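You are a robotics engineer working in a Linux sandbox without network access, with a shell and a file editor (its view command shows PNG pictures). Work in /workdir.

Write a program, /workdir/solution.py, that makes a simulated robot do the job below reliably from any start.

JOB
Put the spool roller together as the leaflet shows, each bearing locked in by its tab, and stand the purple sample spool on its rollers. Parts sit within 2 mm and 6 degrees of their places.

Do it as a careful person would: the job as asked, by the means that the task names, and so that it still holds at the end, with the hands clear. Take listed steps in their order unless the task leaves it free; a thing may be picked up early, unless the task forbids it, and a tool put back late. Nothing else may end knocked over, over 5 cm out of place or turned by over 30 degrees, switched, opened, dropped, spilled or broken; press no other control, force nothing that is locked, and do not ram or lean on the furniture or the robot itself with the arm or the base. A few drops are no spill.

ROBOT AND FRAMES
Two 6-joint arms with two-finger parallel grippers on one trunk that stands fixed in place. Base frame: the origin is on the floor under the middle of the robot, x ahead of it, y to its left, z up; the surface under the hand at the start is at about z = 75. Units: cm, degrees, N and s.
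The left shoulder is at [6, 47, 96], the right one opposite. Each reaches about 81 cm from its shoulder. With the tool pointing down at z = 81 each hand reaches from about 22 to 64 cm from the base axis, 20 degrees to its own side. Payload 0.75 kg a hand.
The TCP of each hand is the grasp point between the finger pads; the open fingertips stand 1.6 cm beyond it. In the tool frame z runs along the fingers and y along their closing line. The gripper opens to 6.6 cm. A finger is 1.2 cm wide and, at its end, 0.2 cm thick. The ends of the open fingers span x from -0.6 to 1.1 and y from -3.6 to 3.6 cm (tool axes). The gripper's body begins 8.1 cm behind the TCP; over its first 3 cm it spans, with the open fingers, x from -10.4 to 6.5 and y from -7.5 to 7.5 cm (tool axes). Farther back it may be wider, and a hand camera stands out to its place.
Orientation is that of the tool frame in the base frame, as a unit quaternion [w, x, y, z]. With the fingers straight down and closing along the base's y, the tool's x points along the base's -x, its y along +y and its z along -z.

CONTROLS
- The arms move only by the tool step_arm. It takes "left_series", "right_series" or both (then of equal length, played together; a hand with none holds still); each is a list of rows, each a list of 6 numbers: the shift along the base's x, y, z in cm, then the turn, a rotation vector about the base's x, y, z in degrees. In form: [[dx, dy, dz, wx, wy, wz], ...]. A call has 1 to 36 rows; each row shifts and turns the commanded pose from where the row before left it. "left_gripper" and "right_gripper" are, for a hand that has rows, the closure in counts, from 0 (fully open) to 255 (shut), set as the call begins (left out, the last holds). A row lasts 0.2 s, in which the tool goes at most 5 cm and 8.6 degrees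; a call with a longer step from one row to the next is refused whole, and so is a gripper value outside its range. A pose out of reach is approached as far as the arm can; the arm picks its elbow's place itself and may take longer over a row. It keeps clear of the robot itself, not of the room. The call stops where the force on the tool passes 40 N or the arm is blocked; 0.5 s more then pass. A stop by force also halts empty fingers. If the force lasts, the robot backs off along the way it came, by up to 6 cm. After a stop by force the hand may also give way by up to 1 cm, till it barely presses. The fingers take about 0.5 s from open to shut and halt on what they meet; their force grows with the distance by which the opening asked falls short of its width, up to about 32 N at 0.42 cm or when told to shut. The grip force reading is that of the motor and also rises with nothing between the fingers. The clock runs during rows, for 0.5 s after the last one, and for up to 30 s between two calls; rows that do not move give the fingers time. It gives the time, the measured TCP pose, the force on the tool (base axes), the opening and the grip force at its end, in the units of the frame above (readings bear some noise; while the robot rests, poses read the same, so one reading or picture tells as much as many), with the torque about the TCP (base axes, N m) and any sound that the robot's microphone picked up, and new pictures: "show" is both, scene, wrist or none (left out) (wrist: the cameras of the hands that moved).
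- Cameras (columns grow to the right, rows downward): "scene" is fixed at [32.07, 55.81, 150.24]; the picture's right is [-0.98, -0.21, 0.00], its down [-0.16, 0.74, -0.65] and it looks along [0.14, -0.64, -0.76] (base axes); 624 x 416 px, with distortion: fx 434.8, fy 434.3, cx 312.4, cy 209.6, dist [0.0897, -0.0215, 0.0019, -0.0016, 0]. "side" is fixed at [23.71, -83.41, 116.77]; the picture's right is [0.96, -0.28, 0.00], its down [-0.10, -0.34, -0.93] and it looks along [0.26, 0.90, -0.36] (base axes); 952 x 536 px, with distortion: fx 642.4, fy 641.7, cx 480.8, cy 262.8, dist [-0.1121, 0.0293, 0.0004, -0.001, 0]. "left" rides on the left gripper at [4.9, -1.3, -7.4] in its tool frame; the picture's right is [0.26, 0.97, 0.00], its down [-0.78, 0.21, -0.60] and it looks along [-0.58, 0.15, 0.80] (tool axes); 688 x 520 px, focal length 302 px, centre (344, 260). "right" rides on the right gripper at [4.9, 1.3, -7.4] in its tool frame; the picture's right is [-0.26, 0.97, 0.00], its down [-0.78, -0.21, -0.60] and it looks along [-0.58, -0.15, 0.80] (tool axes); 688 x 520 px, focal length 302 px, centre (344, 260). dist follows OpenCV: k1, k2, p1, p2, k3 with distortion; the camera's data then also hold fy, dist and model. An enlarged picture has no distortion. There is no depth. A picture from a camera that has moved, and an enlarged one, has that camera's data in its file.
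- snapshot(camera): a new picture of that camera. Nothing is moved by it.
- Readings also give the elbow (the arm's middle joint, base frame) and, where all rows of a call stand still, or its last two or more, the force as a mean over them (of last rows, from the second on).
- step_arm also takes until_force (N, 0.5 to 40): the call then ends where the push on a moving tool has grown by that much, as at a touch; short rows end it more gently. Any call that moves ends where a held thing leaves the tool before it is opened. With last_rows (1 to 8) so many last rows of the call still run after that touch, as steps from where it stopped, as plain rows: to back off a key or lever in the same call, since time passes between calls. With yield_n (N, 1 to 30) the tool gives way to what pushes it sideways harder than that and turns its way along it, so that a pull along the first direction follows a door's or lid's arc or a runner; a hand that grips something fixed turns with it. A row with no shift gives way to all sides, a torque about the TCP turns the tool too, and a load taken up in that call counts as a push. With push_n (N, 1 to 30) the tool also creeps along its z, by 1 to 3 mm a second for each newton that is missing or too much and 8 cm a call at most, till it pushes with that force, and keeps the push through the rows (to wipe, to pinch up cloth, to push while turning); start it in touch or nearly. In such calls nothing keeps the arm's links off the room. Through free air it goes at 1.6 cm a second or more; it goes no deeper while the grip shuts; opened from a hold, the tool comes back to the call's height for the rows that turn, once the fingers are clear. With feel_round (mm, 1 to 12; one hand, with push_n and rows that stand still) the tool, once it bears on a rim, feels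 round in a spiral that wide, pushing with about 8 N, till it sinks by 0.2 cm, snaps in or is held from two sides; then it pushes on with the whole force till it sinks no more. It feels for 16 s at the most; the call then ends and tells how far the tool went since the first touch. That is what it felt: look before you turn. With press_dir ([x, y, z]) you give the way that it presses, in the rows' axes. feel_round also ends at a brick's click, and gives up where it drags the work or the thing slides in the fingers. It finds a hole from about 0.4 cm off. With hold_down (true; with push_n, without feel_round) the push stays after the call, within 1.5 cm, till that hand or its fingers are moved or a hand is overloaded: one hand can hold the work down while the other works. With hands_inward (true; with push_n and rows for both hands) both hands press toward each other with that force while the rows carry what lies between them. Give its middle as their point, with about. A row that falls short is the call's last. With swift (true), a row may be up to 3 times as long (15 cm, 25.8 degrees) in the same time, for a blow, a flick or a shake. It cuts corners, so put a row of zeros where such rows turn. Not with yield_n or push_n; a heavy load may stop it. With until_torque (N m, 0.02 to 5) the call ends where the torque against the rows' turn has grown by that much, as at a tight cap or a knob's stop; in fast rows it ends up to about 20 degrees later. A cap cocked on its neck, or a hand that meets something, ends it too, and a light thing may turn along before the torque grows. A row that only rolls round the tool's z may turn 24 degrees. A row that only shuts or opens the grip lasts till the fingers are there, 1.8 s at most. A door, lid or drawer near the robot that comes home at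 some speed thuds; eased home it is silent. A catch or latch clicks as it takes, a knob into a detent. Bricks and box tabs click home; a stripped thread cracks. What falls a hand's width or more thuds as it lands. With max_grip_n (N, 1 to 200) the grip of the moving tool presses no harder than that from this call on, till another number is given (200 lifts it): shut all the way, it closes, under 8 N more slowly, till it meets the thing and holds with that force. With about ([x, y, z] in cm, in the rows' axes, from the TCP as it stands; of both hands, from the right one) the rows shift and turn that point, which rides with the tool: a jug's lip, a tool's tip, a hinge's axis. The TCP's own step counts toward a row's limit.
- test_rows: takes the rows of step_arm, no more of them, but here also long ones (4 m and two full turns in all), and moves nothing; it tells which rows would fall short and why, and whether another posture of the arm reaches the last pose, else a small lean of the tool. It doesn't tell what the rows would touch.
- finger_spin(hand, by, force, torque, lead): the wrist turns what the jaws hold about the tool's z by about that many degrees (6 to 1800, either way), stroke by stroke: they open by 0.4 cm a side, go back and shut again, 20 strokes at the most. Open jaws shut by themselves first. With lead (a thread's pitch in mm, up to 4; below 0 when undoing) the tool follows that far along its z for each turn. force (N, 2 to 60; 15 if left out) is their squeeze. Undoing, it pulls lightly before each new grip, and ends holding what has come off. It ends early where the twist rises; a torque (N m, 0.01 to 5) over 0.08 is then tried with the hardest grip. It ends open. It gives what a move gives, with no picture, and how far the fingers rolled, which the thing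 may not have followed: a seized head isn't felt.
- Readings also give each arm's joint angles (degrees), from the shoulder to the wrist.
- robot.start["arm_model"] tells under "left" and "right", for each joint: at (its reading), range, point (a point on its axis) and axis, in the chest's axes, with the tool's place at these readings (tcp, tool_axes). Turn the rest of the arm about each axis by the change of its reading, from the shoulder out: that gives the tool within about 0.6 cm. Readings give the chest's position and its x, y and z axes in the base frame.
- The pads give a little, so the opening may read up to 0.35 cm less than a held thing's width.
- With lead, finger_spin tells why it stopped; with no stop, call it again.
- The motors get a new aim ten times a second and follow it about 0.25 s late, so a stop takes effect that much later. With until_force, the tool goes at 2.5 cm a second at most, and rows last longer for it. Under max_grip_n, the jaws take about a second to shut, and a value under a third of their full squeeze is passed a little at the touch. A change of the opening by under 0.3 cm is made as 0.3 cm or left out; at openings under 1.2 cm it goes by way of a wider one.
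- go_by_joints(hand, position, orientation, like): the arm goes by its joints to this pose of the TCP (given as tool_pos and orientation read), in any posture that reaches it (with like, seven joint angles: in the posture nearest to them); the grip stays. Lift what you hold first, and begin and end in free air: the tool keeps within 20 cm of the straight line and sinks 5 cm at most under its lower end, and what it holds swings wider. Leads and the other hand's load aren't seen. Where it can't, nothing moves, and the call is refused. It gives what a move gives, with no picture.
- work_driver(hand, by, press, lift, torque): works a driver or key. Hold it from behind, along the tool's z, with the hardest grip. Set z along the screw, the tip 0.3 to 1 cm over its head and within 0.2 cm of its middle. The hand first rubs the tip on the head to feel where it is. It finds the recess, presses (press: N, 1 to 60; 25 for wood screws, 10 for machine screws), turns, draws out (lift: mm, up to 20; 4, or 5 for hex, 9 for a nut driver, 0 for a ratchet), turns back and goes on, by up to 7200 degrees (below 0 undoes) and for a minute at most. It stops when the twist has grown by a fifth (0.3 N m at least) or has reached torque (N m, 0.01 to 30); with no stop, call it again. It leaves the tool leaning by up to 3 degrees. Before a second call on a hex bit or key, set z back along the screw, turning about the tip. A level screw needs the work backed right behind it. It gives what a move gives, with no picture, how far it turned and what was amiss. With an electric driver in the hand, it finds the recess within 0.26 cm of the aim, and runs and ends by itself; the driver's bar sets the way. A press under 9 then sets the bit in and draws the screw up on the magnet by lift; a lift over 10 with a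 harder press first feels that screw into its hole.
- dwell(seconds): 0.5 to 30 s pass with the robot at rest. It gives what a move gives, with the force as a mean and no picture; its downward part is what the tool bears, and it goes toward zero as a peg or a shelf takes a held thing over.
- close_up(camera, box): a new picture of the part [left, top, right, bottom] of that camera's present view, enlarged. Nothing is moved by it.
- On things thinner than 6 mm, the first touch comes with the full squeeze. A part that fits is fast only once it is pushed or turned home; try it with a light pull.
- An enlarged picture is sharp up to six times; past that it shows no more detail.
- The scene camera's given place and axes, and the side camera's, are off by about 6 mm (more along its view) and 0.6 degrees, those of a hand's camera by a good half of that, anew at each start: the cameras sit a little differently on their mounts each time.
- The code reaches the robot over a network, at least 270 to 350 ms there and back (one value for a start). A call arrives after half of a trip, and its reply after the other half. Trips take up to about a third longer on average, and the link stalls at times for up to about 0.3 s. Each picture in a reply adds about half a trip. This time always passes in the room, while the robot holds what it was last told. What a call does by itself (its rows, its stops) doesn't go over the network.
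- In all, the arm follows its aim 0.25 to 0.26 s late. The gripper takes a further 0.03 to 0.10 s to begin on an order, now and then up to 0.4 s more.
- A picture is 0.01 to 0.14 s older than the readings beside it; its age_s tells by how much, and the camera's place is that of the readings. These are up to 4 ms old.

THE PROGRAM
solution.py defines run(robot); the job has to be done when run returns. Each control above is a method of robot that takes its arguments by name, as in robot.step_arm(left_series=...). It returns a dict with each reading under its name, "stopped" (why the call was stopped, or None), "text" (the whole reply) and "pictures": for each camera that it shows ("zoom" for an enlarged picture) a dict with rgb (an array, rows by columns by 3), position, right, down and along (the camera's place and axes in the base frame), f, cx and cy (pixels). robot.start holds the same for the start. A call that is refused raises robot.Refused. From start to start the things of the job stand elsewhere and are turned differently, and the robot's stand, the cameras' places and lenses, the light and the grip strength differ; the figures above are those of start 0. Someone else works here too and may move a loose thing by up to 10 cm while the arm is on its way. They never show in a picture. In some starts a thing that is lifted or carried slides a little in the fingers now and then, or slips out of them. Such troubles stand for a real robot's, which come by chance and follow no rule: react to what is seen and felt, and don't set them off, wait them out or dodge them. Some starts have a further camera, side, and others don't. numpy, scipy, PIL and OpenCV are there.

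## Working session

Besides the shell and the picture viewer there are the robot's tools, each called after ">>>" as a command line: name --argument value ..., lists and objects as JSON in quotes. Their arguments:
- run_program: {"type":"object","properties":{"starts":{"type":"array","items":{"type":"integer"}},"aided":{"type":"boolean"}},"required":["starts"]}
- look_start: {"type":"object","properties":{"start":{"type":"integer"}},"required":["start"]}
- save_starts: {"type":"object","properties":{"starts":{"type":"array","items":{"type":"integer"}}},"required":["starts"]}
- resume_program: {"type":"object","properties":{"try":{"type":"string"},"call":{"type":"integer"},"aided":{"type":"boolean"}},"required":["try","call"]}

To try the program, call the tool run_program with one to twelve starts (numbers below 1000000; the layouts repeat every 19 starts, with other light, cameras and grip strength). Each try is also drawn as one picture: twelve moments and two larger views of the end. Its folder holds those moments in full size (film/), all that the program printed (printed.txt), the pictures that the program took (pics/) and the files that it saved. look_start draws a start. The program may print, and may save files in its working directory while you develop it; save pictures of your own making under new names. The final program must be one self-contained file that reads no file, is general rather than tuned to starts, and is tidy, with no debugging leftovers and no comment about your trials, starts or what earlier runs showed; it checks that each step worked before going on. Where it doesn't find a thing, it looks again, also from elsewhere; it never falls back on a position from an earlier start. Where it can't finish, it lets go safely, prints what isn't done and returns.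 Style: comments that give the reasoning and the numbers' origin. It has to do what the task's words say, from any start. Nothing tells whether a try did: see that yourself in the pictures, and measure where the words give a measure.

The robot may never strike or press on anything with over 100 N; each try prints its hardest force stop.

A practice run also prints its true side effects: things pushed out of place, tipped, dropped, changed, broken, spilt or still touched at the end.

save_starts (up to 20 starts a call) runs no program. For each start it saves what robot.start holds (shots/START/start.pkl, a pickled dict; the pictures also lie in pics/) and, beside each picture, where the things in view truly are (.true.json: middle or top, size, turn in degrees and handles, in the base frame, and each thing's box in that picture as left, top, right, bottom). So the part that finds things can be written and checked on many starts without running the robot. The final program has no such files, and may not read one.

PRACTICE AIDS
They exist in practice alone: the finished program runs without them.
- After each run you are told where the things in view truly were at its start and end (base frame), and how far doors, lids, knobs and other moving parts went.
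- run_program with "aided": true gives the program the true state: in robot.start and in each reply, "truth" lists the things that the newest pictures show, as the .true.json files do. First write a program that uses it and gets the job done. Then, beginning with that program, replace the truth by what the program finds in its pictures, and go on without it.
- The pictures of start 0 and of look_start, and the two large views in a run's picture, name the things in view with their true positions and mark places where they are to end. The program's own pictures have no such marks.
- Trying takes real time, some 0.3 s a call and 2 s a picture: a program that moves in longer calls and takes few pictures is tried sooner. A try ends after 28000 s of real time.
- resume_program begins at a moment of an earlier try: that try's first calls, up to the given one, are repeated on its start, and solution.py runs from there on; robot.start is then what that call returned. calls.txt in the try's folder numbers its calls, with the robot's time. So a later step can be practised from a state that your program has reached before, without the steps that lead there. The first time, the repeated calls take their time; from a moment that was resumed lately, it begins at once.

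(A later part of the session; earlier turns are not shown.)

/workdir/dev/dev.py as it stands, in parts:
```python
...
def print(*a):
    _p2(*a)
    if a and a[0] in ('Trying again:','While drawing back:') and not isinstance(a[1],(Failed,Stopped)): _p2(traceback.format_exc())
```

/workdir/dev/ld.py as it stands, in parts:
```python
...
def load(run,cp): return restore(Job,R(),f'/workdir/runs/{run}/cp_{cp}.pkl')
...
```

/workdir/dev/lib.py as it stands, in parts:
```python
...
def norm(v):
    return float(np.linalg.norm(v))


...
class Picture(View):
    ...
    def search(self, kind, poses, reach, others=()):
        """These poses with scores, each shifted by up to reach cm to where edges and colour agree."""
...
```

View /tmp/m.png

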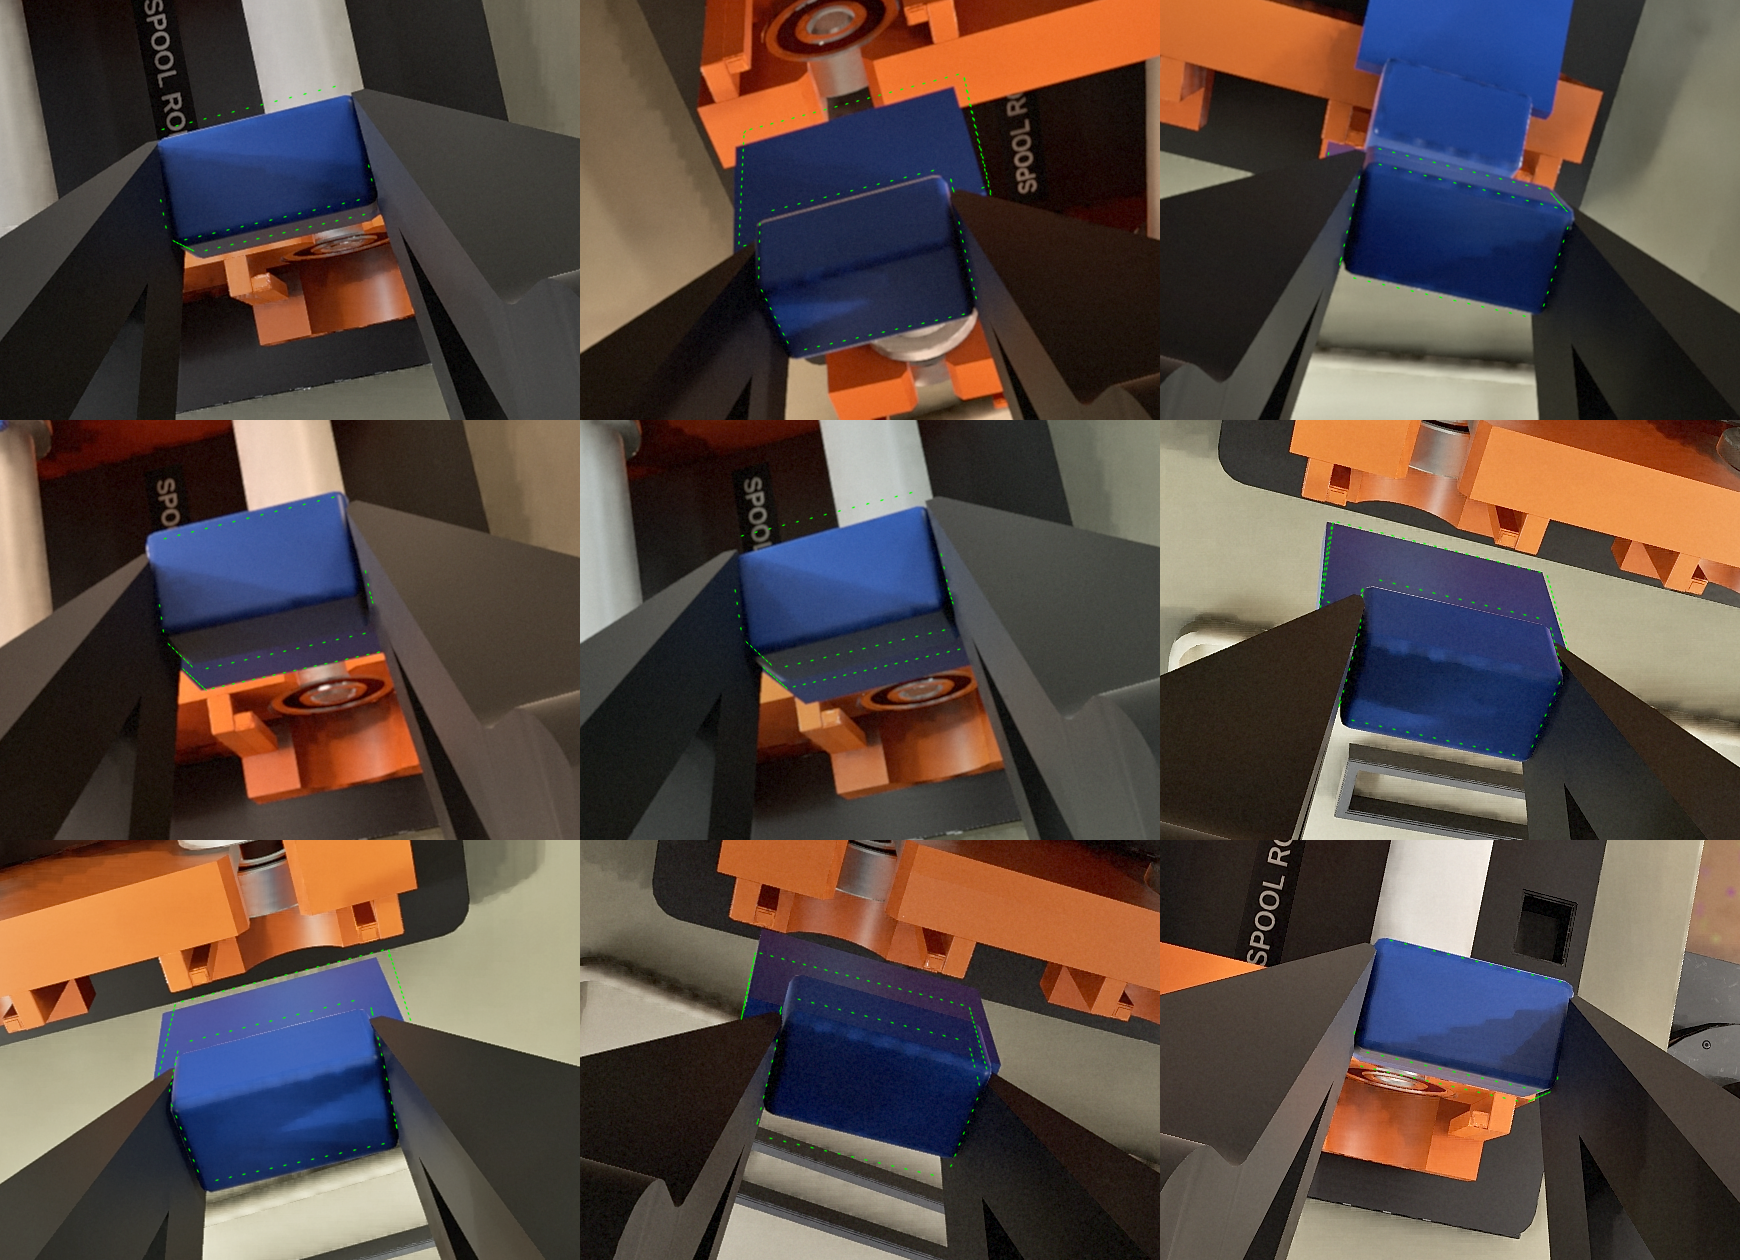

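```bash
cd /workdir/dev; python3 - <<'E'
import pickle,re,numpy as np
np.set_printoptions(precision=2,suppress=True,linewidth=170)
S=pickle.load(open('holds.pkl','rb'))
for k in ('frame','roller','bearing','guide','spool'):
    D=[]
    for s in S:
        if s['kind']==k:
            d=np.array(re.search(r'\[(.*?)\]',s['line']).group(1).split(),float); D.append(d)
            if np.linalg.norm(d[:3])>.25 or np.linalg.norm(d[3:])>2.5: print('   ',k,s['run'],s['n'],d,re.search(r'sh \S+',s['line']).group(0))
    print(k,len(D),np.std(D,0))
E
cd ../runs; for r in 022_start7[6-9] 022_start8[0-24-7]; do awk '/corner_in/{printf "\n%s %s ", substr(FILENAME,10,2), $2; f=1; next} f&&/lean  /{gsub(/\[/,"[ "); printf "| %s %s %s ", $4,$5,$6} f&&/ seat/{printf "OK"; f=0} /Trying/{if(f)printf "FAIL %s", $7; f=0}' $r/log.txt; done
```

```text
    frame 021_start62 213 [-0.25  0.01 -0.06  0.19 -0.5  -0.04] sh 0.92
    frame 022_start81 141 [-0.22 -0.08 -0.1   1.1  -0.01 -0.05] sh 0.88
frame 38 [0.08 0.07 0.03 0.78 0.19 0.15]
    roller 022_start87 251 [ 0.21  0.02  0.2   0.02 -0.17  0.18] sh 0.90
roller 38 [0.09 0.02 0.05 0.08 0.46 0.23]
bearing 74 [0.07 0.02 0.03 0.23 0.35 0.47]
    guide 022_start81 752 [-0.08  0.    0.05  0.54 -2.3   1.21] sh 0.91
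guide 10 [0.06 0.04 0.03 0.59 0.78 0.47]
    spool 022_start77 832 [ 0.29  0.04  0.32 -0.28  4.59  0.01] sh 0.95
    spool 022_start82 859 [ 0.19  0.03  0.12 -0.52  2.46 -0.12] sh 0.97
spool 8 [0.12 0.03 0.1  0.26 1.73 0.1 ]

76 522 | 0.5 -0.21 2.06 | -0.03 -0.19 1.91 | -0.23 -0.32 1.93 | -0.12 -0.29 1.83 | -0.04 -0.11 1.42 OK
76 602 | -0.53 -0.16 2.2 | 0.04 -0.25 2.21 | 0.14 -0.09 1.85 | 0.08 -0.03 1.53 | 0. 0.12 1.03 OK
76 659 | -0.48 -0.12 2.08 | 0.05 -0.21 2.16 | 0.11 -0.22 2.03 | 0.1 -0.25 2.09 | -0.2 -0.31 2.07 FAIL go
76 674 | -0.47 -0.1 2.07 | 0.07 -0.18 2.02 | 0.14 -0.23 1.99 | 0.08 -0.28 2.13 | -0.15 -0.32 2.14 FAIL go
76 686 | -0.54 -0.17 2.08 | 0.04 -0.21 2.11 | 0.06 -0.28 2.01 | 0.01 -0.31 2.15 | -0.15 -0.33 2.13 FAIL go
76 721 | 0.76 -0.09 2.16 | 0.15 -0.11 2.14 | 0.11 -0.11 1.96 | -0.02 -0.04 1.75 | 0.08 0.09 1.02 OK
76 777 | -0.49 -0.18 2.2 | 0.09 -0.2 2.18 | 0.07 -0.26 1.96 | 0.06 -0.27 2.1 | -0.08 -0.27 2.1 FAIL go
76 789 | -0.49 -0.11 2.06 | 0.09 -0.18 2.09 | 0.13 -0.24 2.01 | 0.1 -0.25 2.12 | -0.3 -0.3 2.13 FAIL go
76 801 | -0.59 -0.14 2.15 | 0.1 -0.22 2.19 | 0.14 -0.23 2. | 0.02 -0.26 2.13 | -0.12 -0.27 2.15 FAIL go
76 838 | -0.44 -0.11 2.06 | 0.07 -0.15 2.1 | 0.09 -0.19 2.05 | 0.07 -0.22 2.17 | -0.19 -0.36 2.17 FAIL go
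77 555 | -0.61 -0.2 2.15 | 0.05 -0.16 2.09 | 0.09 -0.2 1.91 | 0.16 -0.17 1.7 | 0.15 -0.11 1.2 OK
77 584 | 0.38 -0.23 2.09 | 0.07 -0.25 2.14 | 0.01 -0.31 2.09 | -0.08 -0.26 1.86 | 0.04 -0.26 1.35 OK
77 618 | -0.57 -0.09 2.24 | -0.03 -0.15 2.01 | 0.27 -0.24 2.13 | 0.24 -0.18 1.91 | 0.11 -0. 1.36 OK
77 697 | 0.61 -0.13 2.28 | -0.18 -0.16 2.29 | -0.15 -0.15 2.04 | -0.46 -0.16 2.19 | -0.49 -0.26 2.17 FAIL go
77 712 | 0.55 -0.09 2.24 | -0.14 -0.17 2.28 | -0.07 -0.13 2.04 | -0.51 -0.06 2.14 | -0.55 -0.14 2.12 FAIL go
77 750 | 0.71 -0.17 2.18 | -0.03 -0.18 2.21 | -0.04 -0.19 1.9 | -0.08 -0.14 1.68 | -0.02 -0.11 1. OK
79 512 | 0.65 -0.26 2.18 | 0.06 -0.3 2.2 | 0.02 -0.31 1.96 | -0.07 -0.28 1.77 | 0.02 -0.21 1.18 OK
79 544 | 0.62 -0.21 2.18 | 0.08 -0.18 1.98 | -0.12 -0.26 2.01 | -0.16 -0.26 1.89 | -0.05 -0.15 1.13 OK
79 576 | 0.56 -0.12 2.15 | 0.01 -0.21 2.04 | -0.18 -0.26 2.13 | -0.17 -0.18 1.88 | -0.09 -0.11 1.27 OK
79 628 | 0.7 -0.18 2.12 | -0.08 -0.17 2.3 | -0.13 -0.23 2.05 | -0.18 -0.15 1.84 | -0.14 -0.15 1.2 OK
81 608 | 0.42 -0.07 2.3 | 0.01 -0.1 2.32 | -0.16 -0.13 2.05 | -0.21 -0.12 1.86 | 0.13 0.06 1.3 OK
81 641 | 0.57 -0.2 2.2 | 0.11 -0.2 2.26 | 0.02 -0.19 2.19 | -0.04 -0.14 2.01 | 0.22 -0.04 1.15 OK
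81 676 | 0.69 -0.27 2.44 FAIL find
81 686 | 0.56 -0.29 2.29 | 0.05 -0.33 2.25 | -0.33 -0.4 2.22 | -0.12 -0.37 1.99 | 0.06 -0.42 1.54 OK
81 719 | 0.5 -0.14 2.22 | 0.07 -0.12 2.09 | -0.08 -0.24 2.17 | -0.2 -0.24 1.99 | -0.03 -0.18 1.54 OK
82 542 | -0.53 -0.25 2.17 | -0.12 -0.35 2.08 | 0.11 -0.44 1.94 | 0.09 -0.42 1.78 | -0.04 -0.27 1.24 OK
82 591 | 0.51 -0.17 2.17 | 0.03 -0.23 2.07 | -0.25 -0.34 2.08 | -0.16 -0.27 1.92 | -0.1 -0.25 1.44 OK
82 622 | 0.8 -0.24 2.41 FAIL find
82 638 | 0.56 -0.17 2.19 | 0.13 -0.24 2.03 | -0.26 -0.29 1.95 | -0.35 -0.28 1.81 | -0.2 -0.24 1.26 OK
82 702 | -0.72 -0.11 2.13 | -0.1 -0.21 2.33 | -0.09 -0.28 2.16 | -0.1 -0.3 2.29 | -0.26 -0.38 2.27 FAIL go
82 716 | -0.7 -0.25 2.35 | -0.15 -0.28 2.2 | -0.1 -0.44 2.2 | -0.11 -0.44 2.28 | -0.29 -0.55 2.27 FAIL go
82 730 | -0.73 -0.22 2.46 FAIL find
82 763 | -0.33 -0.19 1.94 | 0.02 -0.13 2.28 | 0.07 -0.3 2.1 | 0.06 -0.28 1.69 | -0.14 -0.26 1.38 OK
84 667 | 0.55 -0.2 2.11 | 0.09 -0.24 2.06 | -0.04 -0.3 2.02 | -0.07 -0.25 1.76 | -0.01 -0.14 1.14 OK
84 711 | -0.64 -0.22 2.18 | -0. -0.22 2.15 | -0.01 -0.17 1.89 | 0.09 -0.11 1.62 | 0.09 -0.24 1.38 OK
84 749 | 0.52 -0.09 2.15 | 0.16 -0.11 2.18 | 0.02 -0.17 2.02 | -0.05 -0.14 1.78 | 0.02 0.04 1.14 OK
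84 781 | 0.74 -0.31 2.31 FAIL find
84 792 | 0.74 -0.3 2.18 FAIL find
84 803 | 0.85 -0.23 2.2 | -0.23 -0.27 2.18 | -0.35 -0.24 2.06 | -0.42 -0.16 1.83 | -0.11 -0.06 1.11 OK
84 898 | 0.69 -0.14 2.16 | 0.05 -0.13 2.11 | -0.01 -0.18 1.98 | 0. -0.18 1.75 | 0.04 -0.09 1.19 OK
85 465 | 0.58 -0.23 2.08 | 0. -0.25 2.2 | -0.02 -0.24 1.92 | -0.1 -0.26 1.68 | -0.05 -0.12 1.12 OK
85 498 | -0.58 -0.07 2.05 | -0.1 -0.08 2.09 | 0.03 -0.1 1.87 | 0.07 -0.09 1.61 | 0.06 -0.06 1.54 OK
85 531 | -0.7 -0.14 2.17 | -0.11 -0.15 2.2 | -0.06 -0.18 1.97 | -0.03 -0.16 1.67 | -0.03 -0.04 1.05 OK
85 572 | 0.61 -0.17 2.16 | -0.19 -0.16 2.05 | -0.12 -0.15 1.76 | -0.19 -0.07 1.52 | -0.09 0.15 1.01 OK
86 490 | -0.53 -0.16 2.13 | -0.04 -0.15 2. | 0.15 -0.2 1.93 | 0.25 -0.19 1.76 | 0.05 -0.16 1.42 OK
86 520 | 0.68 -0.14 2.19 | 0.06 -0.12 2.16 | 0.03 -0.16 1.96 | -0.02 -0.14 1.72 | 0.1 0.04 1.05 OK
86 559 | 0.76 -0.2 2.39 FAIL find
86 567 | 0.69 0.18 2.09 | -0.07 0.06 1.95 | -0.33 -0.05 2.01 | -0.47 -0.11 1.98 | -0.53 -0.3 1.97 FAIL go
86 581 | 0.54 -0.34 2.3 FAIL find
86 618 | 0.46 -0.36 2.3 FAIL find
86 629 | 0.42 -0.37 2.31 FAIL find
86 639 | 0.32 -0.42 2.46 FAIL find
86 678 | -0.86 -0.16 2.23 | -0.03 -0.19 2.21 | 0.04 -0.13 1.79 | 0.05 -0.03 1.46 | 0.07 -0.19 1.16 OK
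86 716 | -0.82 -0.1 2.07 | -0.1 -0.11 2.24 | -0.09 -0.11 1.88 | -0. -0.11 1.61 | -0.11 0.15 0.85 OK
87 516 | 0.7 -0.21 2.26 | 0. -0.17 2. | -0.08 -0.24 1.96 | -0.19 -0.23 1.77 | -0.09 -0.13 1.24 OK
87 551 | -0.86 -0.12 2.14 | 0.22 -0.12 2.13 | 0.4 0.08 2.03 | 0.38 0.12 1.73 | 0.08 0.18 1.08 OK
87 611 | -0.73 -0.06 2.08 | -0.05 -0.1 2.2 | -0.04 -0.09 1.93 | 0.02 -0.08 1.65 | -0.09 0.04 0.98 OK
87 641 | -0.52 -0.28 2.18 | -0.07 -0.43 2.16 | 0.12 -0.46 2.15 | 0.1 -0.39 1.84 | 0.02 -0.24 1.32 OK
87 676 | -0.35 -0.16 2.03 | -0.07 -0.18 2.2 | 0.06 -0.25 2.17 | 0.1 -0.25 1.89 | -0.07 -0.06 1.28 OK
```

```bash
cd /workdir/dev; ls; wc -l src/*
```

```text
a1.py
a2.py
a3.py
base.py
base_fit.pkl
bearing_fit.pkl
build.sh
cal.pkl
cmp.py
cp.py
dbg.py
dev.py
e.py
e1.py
e10.py
e11.py
e12.py
e13.py
e14.py
e15.py
e16.py
e17.py
e2.py
e3.py
e4.py
e5.py
e6.py
e7.py
e8.py
e9.py
ed.py
fn.sh
frame_fit.pkl
full.py
geo.py
guide_fit.pkl
holds.pkl
ld.py
lib.py
lint.py
m_fing.py
m_frame.py
m_rest.py
mkhold.py
mont.py
off.py
olddev.py
quiet.py
rawof.py
roller_fit.pkl
shape.py
sm.py
spool_fit.pkl
src
src_bak1
src_bak2
src_bak3
src_bak4
t1.py
t10.py
t2.py
t3.py
t4.py
t5.py
t6.py
t7.py
t8.py
t9.py
tab_fit.pkl
thold.py
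truth.pkl
vh.py
x.py
   108 src/10_geo.py
   361 src/20_shapes.py
   235 src/30_arm.py
   238 src/40_vision.py
   107 src/50_kinds.py
    59 src/60_calib.py
   279 src/70_cell.py
   134 src/80_plan.py
   149 src/85_hands.py
   392 src/90_job.py
  2062 total
```

```bash
cd /workdir/dev; cat src/10_geo.py src/20_shapes.py
```

```text
"""Put the spool roller together as the leaflet shows and stand the sample spool on it."""
import collections
import copy
import functools
import itertools
import math

import cv2
import numpy as np
from scipy.ndimage import gaussian_filter1d
from scipy.spatial import ConvexHull

X, Y, UP = np.eye(3)
RAD = math.pi / 180


def rot(vector):
    """The rotation matrix of a rotation vector in degrees."""
    return cv2.Rodrigues(np.asarray(vector, float) * RAD)[0]


def rotvec(R):
    return cv2.Rodrigues(np.ascontiguousarray(R))[0].ravel() / RAD


def pose(turn=(0, 0, 0), at=(0, 0, 0)):
    """A 4 x 4 pose from a rotation (matrix or vector) and a place."""
    T = np.eye(4)
    T[:3, :3] = turn if np.ndim(turn) == 2 else rot(turn)
    T[:3, 3] = at
    return T


def inv(T):
    return pose(T[:3, :3].T, -T[:3, :3].T @ T[:3, 3])


def carry(T, points):
    return np.asarray(points) @ T[:3, :3].T + T[:3, 3]


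def nudge(T, step):
    """T shifted by step[:3] and turned in place by step[3:], both along the outer axes."""
    return pose(rot(step[3:]) @ T[:3, :3], T[:3, 3] + step[:3])


def shifted(T, by):
    return pose(T[:3, :3], T[:3, 3] + by)


def back_off(T, by):
    return T @ pose(at=(0, 0, -by))


def about(pivot, turn, by=(0, 0, 0)):
    """The motion that turns about a point and then shifts."""
    return pose(turn, np.add(pivot, by)) @ pose(at=np.negative(pivot))


def heading(T):
    return math.atan2(T[1, 0], T[0, 0]) / RAD


def level(T, z):
    """T set upright at that height."""
    return pose((0, 0, heading(T)), (*T[:2, 3], z))


def apart(T, T0):
    """The nudge that takes T0 to T."""
    return np.concatenate([T[:3, 3] - T0[:3, 3], rotvec(T[:3, :3] @ T0[:3, :3].T)])


def unit(v):
    return v / (np.linalg.norm(v, axis=-1, keepdims=True) + 1e-12)


def norm(v):
    return float(np.linalg.norm(v))


def angle(a, b):
    return math.acos(np.clip(unit(a) @ unit(b), -1, 1)) / RAD


def spread(sigmas, T=None, pivot=None):
    """The covariance of a nudge of T, from deviations along and about the axes of pivot."""
    cov = np.diag(np.square(sigmas, dtype=float))
    if T is None:
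        return cov
    pivot = T if pivot is None else pivot
    A = np.kron(np.eye(2), pivot[:3, :3])
    A[:3, 3:] = np.cross(pivot[:3, :3].T, T[:3, 3] - pivot[:3, 3]).T * RAD
    return A @ cov @ A.T


def blurred(info, cov):
    """What is left of an information matrix once an error of covariance cov is added."""
    return info - info @ np.linalg.solve(info + np.linalg.inv(cov), info)


def fuse(expected, cov, seen, info):
    """Weigh a pose seen against one expected; gives the result and their misfit in deviations."""
    miss = apart(seen, expected)
    step = np.linalg.solve(np.linalg.inv(cov) + info, info @ miss)
    return nudge(expected, step), math.sqrt(max(0.0, miss @ blurred(info, cov) @ miss))


AXES = {'x': (1, 2, 0), 'y': (2, 0, 1), 'z': (0, 1, 2)}


def lift(axis, flat, height):
    """Points in space from points in the plane across an axis."""
    points = np.zeros((len(flat), 3))
    a, b, c = AXES[axis]
    points[:, a], points[:, b], points[:, c] = flat[:, 0], flat[:, 1], height
    return points


def polygon(centre, radius, corners):
    turn = (np.arange(corners) + 0.5) * 2 * np.pi / corners
    return np.c_[np.cos(turn), np.sin(turn)] * radius + centre


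def hull(points):
    """The planes (normal, distance) of the convex body round these points."""
    return np.unique(np.round(ConvexHull(points).equations * [1, 1, 1, -1], 6) + 0.0, axis=0)


def drum(axis, centre, radius, start, end):
    flat = polygon(centre, radius, 48 if radius > 3 else 24)
    return hull(np.vstack([lift(axis, flat, start), lift(axis, flat, end)]))


class Shape:
    """A body of convex pieces, each less an optional convex cut, with points along its edges."""

    face = None

    def __init__(self, spacing):
        self.spacing = spacing
        self.pieces, self.drums, self.lines = [], [], []

    def line(self, a, b, drawn=False):
        a, b = np.array(a, float), np.array(b, float)
        n = max(1, round(norm(b - a) / self.spacing))
        self.lines.append((a + np.outer((np.arange(n) + 0.5) / n, b - a),
                           np.tile(unit(b - a), (n, 1)), np.full(n, drawn)))

    def circle(self, axis, centre, radius, height, drawn=False):
        rim = polygon(0, 1, max(12, round(2 * np.pi * radius / self.spacing)))
        self.lines.append((lift(axis, rim * radius + centre, height),
                           lift(axis, rim[:, ::-1] * [-1, 1], 0), np.full(len(rim), drawn)))

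    def loft(self, bottom, top, cut=None, edges=True):
        self.pieces.append((hull(np.vstack([bottom, top])), cut))
        for i in range(len(top) if edges else 0):
            self.line(bottom[i - 1], bottom[i])
            self.line(top[i - 1], top[i])
            self.line(bottom[i], top[i])

    def prism(self, axis, corners, start, end, **options):
        corners = np.array(corners, float)
        self.loft(lift(axis, corners, start), lift(axis, corners, end), **options)

    def box(self, x0, x1, y0, y1, z0, z1, **options):
        self.prism('z', [(x0, y0), (x1, y0), (x1, y1), (x0, y1)], z0, z1, **options)

    def cylinder(self, axis, centre, radius, start, end, cut=None, rims=True):
        self.pieces.append((drum(axis, centre, radius, start, end), cut))
        for height in (start, end) if rims else ():
            self.circle(axis, centre, radius, height)
        n = max(2, round(abs(end - start) / self.spacing))
        self.drums.append((axis, np.array(centre, float), radius,
                           start + (np.arange(n) + 0.5) / n * (end - start)))

    def done(self):
        """Keep the points on real edges: a small ring round those is not half full, nor all."""
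        points, tangents, drawn = map(np.concatenate, zip(*self.lines))
        a = unit(np.cross(tangents, np.eye(3)[np.abs(tangents).argmin(1)]))
        ring = polygon(0, 1, 16)
        ring = a[:, None] * ring[:, :1] + np.cross(tangents, a)[:, None] * ring[:, 1:]
        solid = self.distance(points[:, None] + 0.03 * ring) < 1e-6
        count = solid.sum(1)
        keep = drawn | ((count > 0) & (count <= 6)) | ((count >= 10) & (count <= 14))
        first = np.unique(np.round(points / 0.02).astype(int), axis=0, return_index=True)[1]
        keep &= np.isin(np.arange(len(points)), first)
        self.points, self.tangents = points[keep], tangents[keep]
        self.outward = unit((ring * ~solid[..., None]).sum(1)[keep])
        self.skin = np.vstack([self.points] + [
            lift(axis, polygon(centre, radius, 12), height)
            for axis, centre, radius, heights in self.drums for height in heights[::4]])
        self.low, self.high = self.skin.min(0), self.skin.max(0)
        self.centre = (self.low + self.high) / 2
        self.radius = np.linalg.norm(self.skin - self.centre, axis=1).max()
        return self

    def distance(self, points):
        """How far points lie outside the body; too little off corners, which errs safe."""
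        nearest = np.full(points.shape[:-1], np.inf)
        for planes, cut in self.pieces:
            d = (points @ planes[:, :3].T - planes[:, 3]).max(-1)
            if cut is not None:
                d = np.maximum(d, -(points @ cut[:, :3].T - cut[:, 3]).max(-1))
            nearest = np.minimum(nearest, d)
        return nearest

    def nearest(self, points, far):
        """The least distance of these points, if it is under far."""
        near = points[((points > self.low - far) & (points < self.high + far)).all(1)]
        return min(far, self.distance(near).min()) if len(near) else far

    def edges(self, eye):
        """Points, tangents and outward ways of all edges, with the round sides seen from eye."""
        found = [(self.points, self.tangents, self.outward)]
        for axis, centre, radius, heights in self.drums:
            x, y = eye[list(AXES[axis][:2])] - centre
            for side in (-1, 1):
                turn = math.atan2(y, x) + side * math.acos(radius / max(radius, math.hypot(x, y)))
                way = np.tile([math.cos(turn), math.sin(turn)], (len(heights), 1))
                found.append((lift(axis, centre + radius * way, heights),
                              lift(axis, 0 * way, 1), lift(axis, 0.1 * way, 0)))
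        return map(np.concatenate, zip(*found))

    def hides(self, eye, points):
        """Which of the sight lines from eye to points pass through the body."""
        rays = (points - eye).astype(np.float32)
        along = np.clip(rays @ (self.centre - eye) / (rays * rays).sum(1), 0, 1)
        near = np.linalg.norm(eye + along[:, None] * rays - self.centre, axis=1) < self.radius + 0.3
        hidden = np.zeros(len(points), bool)

        def span(planes, rays):
            slope = planes[:, :3].astype(np.float32) @ rays.T + np.float32(1e-12)
            t = (planes[:, 3] - planes[:, :3] @ eye).astype(np.float32)[:, None] / slope
            return np.where(slope < 0, t, 0).max(0), np.where(slope > 0, t, 1).min(0).clip(max=1)

        for planes, cut in self.pieces:
            left = np.flatnonzero(near & ~hidden)
            if not len(left):
                break
            enter, leave = span(planes, rays[left])
            hit = enter < leave
            if cut is not None and hit.any():
                cut_enter, cut_leave = span(cut, rays[left[hit]])
                hit[hit] = (cut_enter > enter[hit]) | (cut_leave < leave[hit])
            hidden[left[hit]] = True
        return hidden


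class Group:
    """Several (shape, pose) as one rigid shape, to be fitted to a picture together."""

    face = None

    def __init__(self, members):
        self.members = members
        skin = np.vstack([carry(T, shape.skin) for shape, T in members])
        self.centre = (skin.min(0) + skin.max(0)) / 2
        self.radius = np.linalg.norm(skin - self.centre, axis=1).max()

    def edges(self, eye):
        found = []
        for shape, T in self.members:
            points, tangents, outward = shape.edges(carry(inv(T), eye))
            found.append((carry(T, points), tangents @ T[:3, :3].T, outward @ T[:3, :3].T))
        return map(np.concatenate, zip(*found))

    def hides(self, eye, points):
        return np.any([shape.hides(carry(inv(T), eye), carry(inv(T), points)) for shape, T in self.members], axis=0)


def clearance(bodies, others, far=1.0):
    """The least gap between two lists of (shape, pose) and to the table, if it is under far."""
    for shape, T in bodies:
        middle = carry(T, shape.centre)
        if middle[2] - shape.radius < TABLE + far:
            far = min(far, (shape.skin @ T[2, :3]).min() + T[2, 3] - TABLE)
        for other, U in others:
            if far > 0 and norm(carry(U, other.centre) - middle) < shape.radius + other.radius + far:
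                between = inv(U) @ T
                far = other.nearest(carry(between, shape.skin), far)
                far = shape.nearest(carry(inv(between), other.skin), far)
    return far


TABLE, TRAY_FLOOR = 75.0, 75.4
SEAT_X, SEAT_Z = 3.0, 3.4
SLOT_Y, SLOT_FLOOR, BASE_TOP = 3.65, 0.4, 1.3
HOLE_X = -5.64


def frame_shape():
    """Origin under the middle of the plate; x along it, y toward the housings, z up."""
    s = Shape(0.25)
    t = 0.567
    s.box(-5.2, 5.2, -t, t, 0, 1.4)
    for m in (-1, 1):
        c, seat = m * SEAT_X, (SEAT_Z, m * SEAT_X)
        pocket = drum('y', seat, 1.12, t - 0.72, 3)
        for k, end in ((m, m * 5.2), (-m, 0)):
            s.prism('y', [(1.4, end), (5, end), (5, c + k * 0.587), (4.8, c + k * 0.417),
                          (1.4, c + k * 0.417)], -t, t, cut=pocket)
            s.box(c + k * 1.525, c + k * 1.9, t, 1.189, 2.8, 4.98)
            s.box(c + k * 1.213, c + k * 1.525, 0.93, 1.189, 2.8, 4.98)
            s.line((c + k * 0.934, t, 2.8), (c + k * 0.934, 1.937, 2.8))
        s.box(c - 0.417, c + 0.417, -t, t, 1.4, 2.98, cut=pocket)
        s.box(c - 1.9, c + 1.9, t, 1.937, 1.9, 2.8, cut=drum('y', seat, 1.11, t - 0.01, 3))
        for radius, y in ((1.12, t), (1.12, t - 0.72), (1.11, 1.937)):
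            s.circle('y', seat, radius, y)
    return s.done()


def tab_shape():
    """Origin under the middle of the blade; x along its width, z up to the rounded head."""
    s = Shape(0.15)
    s.prism('x', [(-0.1, 0), (0.1, 0), (0.15, 0.13), (0.15, 2.4), (-0.15, 2.4), (-0.15, 0.13)], -1.5, 1.5)
    r = 0.1
    low, high = np.array([-1.1, -0.6, 2.4]) + r, np.array([1.1, 0.6, 3.6]) - r
    for axis, (a, b, c) in AXES.items():
        grown = np.eye(3)[c] * r
        s.box(*np.c_[low - grown, high + grown].ravel(), edges=False)
        for centre in itertools.product((low[a], high[a]), (low[b], high[b])):
            s.cylinder(axis, centre, r, low[c], high[c], rims=False)
    return s.done()


def bearing_shape():
    """A 608 bearing about the y axis, with the rims of its red seal."""
    s = Shape(0.15)
    s.face = Y
    s.cylinder('y', (0, 0), 1.1, -0.35, 0.35, cut=drum('y', (0, 0), 0.4, -1, 1))
    for y, radius in itertools.product((-0.35, 0.35), (0.4, 0.6, 0.925)):
        s.circle('y', (0, 0), radius, y, drawn=True)
    return s.done()


def roller_shape():
    """Body, flanges and stubs about the y axis."""
    s = Shape(0.2)
    s.cylinder('y', (0, 0), 0.9, -2.7, 2.7)
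    for m in (-1, 1):
        s.cylinder('y', (0, 0), 1.3, m * 2.7, m * 3.0)
        s.cylinder('y', (0, 0), 0.39, m * 3.0, m * 4.15)
    return s.done()


def guide_shape():
    """Origin under the post; the ring's axis lies along x."""
    s = Shape(0.15)
    s.box(-0.5, 0.5, -0.6, 0.6, 0, 2.9)
    s.cylinder('x', (0, 3.6), 1.0, -0.5, 0.5, cut=drum('x', (0, 3.6), 0.45, -1, 1))
    for x in (-0.5, 0.5):
        s.circle('x', (0, 3.6), 0.45, x)
    return s.done()


def base_shape():
    """Origin under the middle; the slots run along x, and the square hole lies at -x."""
    s = Shape(0.3)
    s.box(-6.6, 6.6, -6.5, 6.5, 0, SLOT_FLOOR, edges=False)
    for m in (-1, 1):
        for y0, y1 in ((0.62, 3.03), (4.27, 6.5)):
            s.box(-6.6, 6.6, m * y0, m * y1, 0, BASE_TOP, edges=False)
        for k in (-1, 1):
            s.box(k * 5.24, k * 6.6, m * 3.03, m * 4.27, 0, BASE_TOP, edges=False)
            s.line((k * 5.24, m * 3.03, BASE_TOP), (k * 5.24, m * 4.27, BASE_TOP))
            s.line((-5.24, m * (SLOT_Y + k * 0.62), BASE_TOP), (5.24, m * (SLOT_Y + k * 0.62), BASE_TOP))
        s.box(m * 6.6, HOLE_X + m * 0.52, -0.62, 0.62, 0, BASE_TOP, edges=False)
        s.line((HOLE_X - 0.52, m * 0.62, BASE_TOP), (HOLE_X + 0.52, m * 0.62, BASE_TOP))
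        s.line((HOLE_X + m * 0.52, -0.62, BASE_TOP), (HOLE_X + m * 0.52, 0.62, BASE_TOP))
        for z in (0, BASE_TOP):
            s.line((m * 6.6, -5.9, z), (m * 6.6, 5.9, z), drawn=True)
            s.line((-6, m * 6.5, z), (6, m * 6.5, z), drawn=True)
    return s.done()


def spool_shape():
    """Flanges and wound filament about the y axis."""
    s = Shape(0.5)
    hub = drum('y', (0, 0), 2.7, -4, 4)
    s.cylinder('y', (0, 0), 5.7, -2.21, 2.21, cut=hub)
    for m in (-1, 1):
        s.cylinder('y', (0, 0), 6.6, m * 2.21, m * 2.5, cut=hub)
        s.circle('y', (0, 0), 2.7, m * 2.5)
    return s.done()


def rails_shape(inner, outer, half_length, height):
    """Two low rails along y, on which a round part lies."""
    s = Shape(0.25)
    for m in (-1, 1):
        s.box(m * inner, m * outer, -half_length, half_length, 0, height)
    return s.done()


def holder_shape(half_x, half_y, wall, height):
    """A low wall round the place of a part on a tray."""
    s = Shape(0.25)
    for m in (-1, 1):
        s.box(-half_x - wall, half_x + wall, m * half_y, m * (half_y + wall), 0, height)
        s.box(m * half_x, m * (half_x + wall), -half_y, half_y, 0, height)
    return s.done()


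# Cross-sections of a finger in the tool's axes, from the tip back: z, x from and to, y from and to.
# Its inner face leans, so the tip touches first.
FINGER = [(1.6, -0.145, 0.85, 0, 0.155), (-2.5, -1.65, 1.64, 0.4, 2.0),
          (-3.6, -2.6, 2.6, 0.5, 3.1), (-8.1, -2.7, 2.7, 0.9, 3.6)]


def finger_sections(side, gap=0.0):
    return [np.array([(x1, y0, z), (x0, y0, z), (x0, y1, z), (x1, y1, z)]) * [1, side, 1] + [0, side * gap / 2, 0]
            for z, x0, x1, y0, y1 in FINGER]


def finger_shape(side):
    s = Shape(0.2)
    sections = finger_sections(side)
    s.loft(*sections[:2])
    s.spacing = 1.0
    s.loft(np.vstack(sections[1:3]), sections[3], edges=False)
    for i, k in itertools.product(range(4), (2, 3)):
        s.line(sections[k][i], sections[k][i - 1], drawn=True)
        s.line(sections[k][i], sections[k - 1][i], drawn=True)
    return s.done()


def fingertips_shape(gap):
    """The ends of both fingers, whose straight edges show where the camera sits."""
    s = Shape(0.15)
    for side in (-1, 1):
        tip, middle = finger_sections(side, gap)[:2]
        s.loft(tip, middle, edges=False)
        for i in range(4):
            s.line(tip[i - 1], tip[i], drawn=True)
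            s.line(tip[i], tip[i] + 0.7 * (middle[i] - tip[i]), drawn=True)
    return s.done()


def palm_shape():
    """The gripper's body, its camera and the wrist."""
    s = Shape(0.8)
    s.box(-2.4, 2.4, -7.6, 7.6, -10.4, -7.7)
    s.box(2.4, 6.6, -2.5, 2.5, -9.9, -7.1)
    s.box(-10.8, 3, -2.7, 2.7, -14.4, -9.9)
    s.box(-4, 4, -4, 4, -24, -14.4)
    return s.done()


def block(*bounds):
    s = Shape(2.0)
    s.box(*bounds)
    return s.done()


def tray_shape():
    s = holder_shape(9.5, 16.0, 0.5, 0.9)
    s.box(-10, 10, -16.5, 16.5, -0.4, 0, edges=False)
    return s


FINGERS = {side: finger_shape(side) for side in (-1, 1)}
PALM = palm_shape()
FOREARM_BODY = block(-3, 3, -3, 3, 0, 30)
STAND = block(0, 12.5, -60, 60, 76, 92)
CLUTTER = block(20, 24, -60, 60, TABLE, 100)
```

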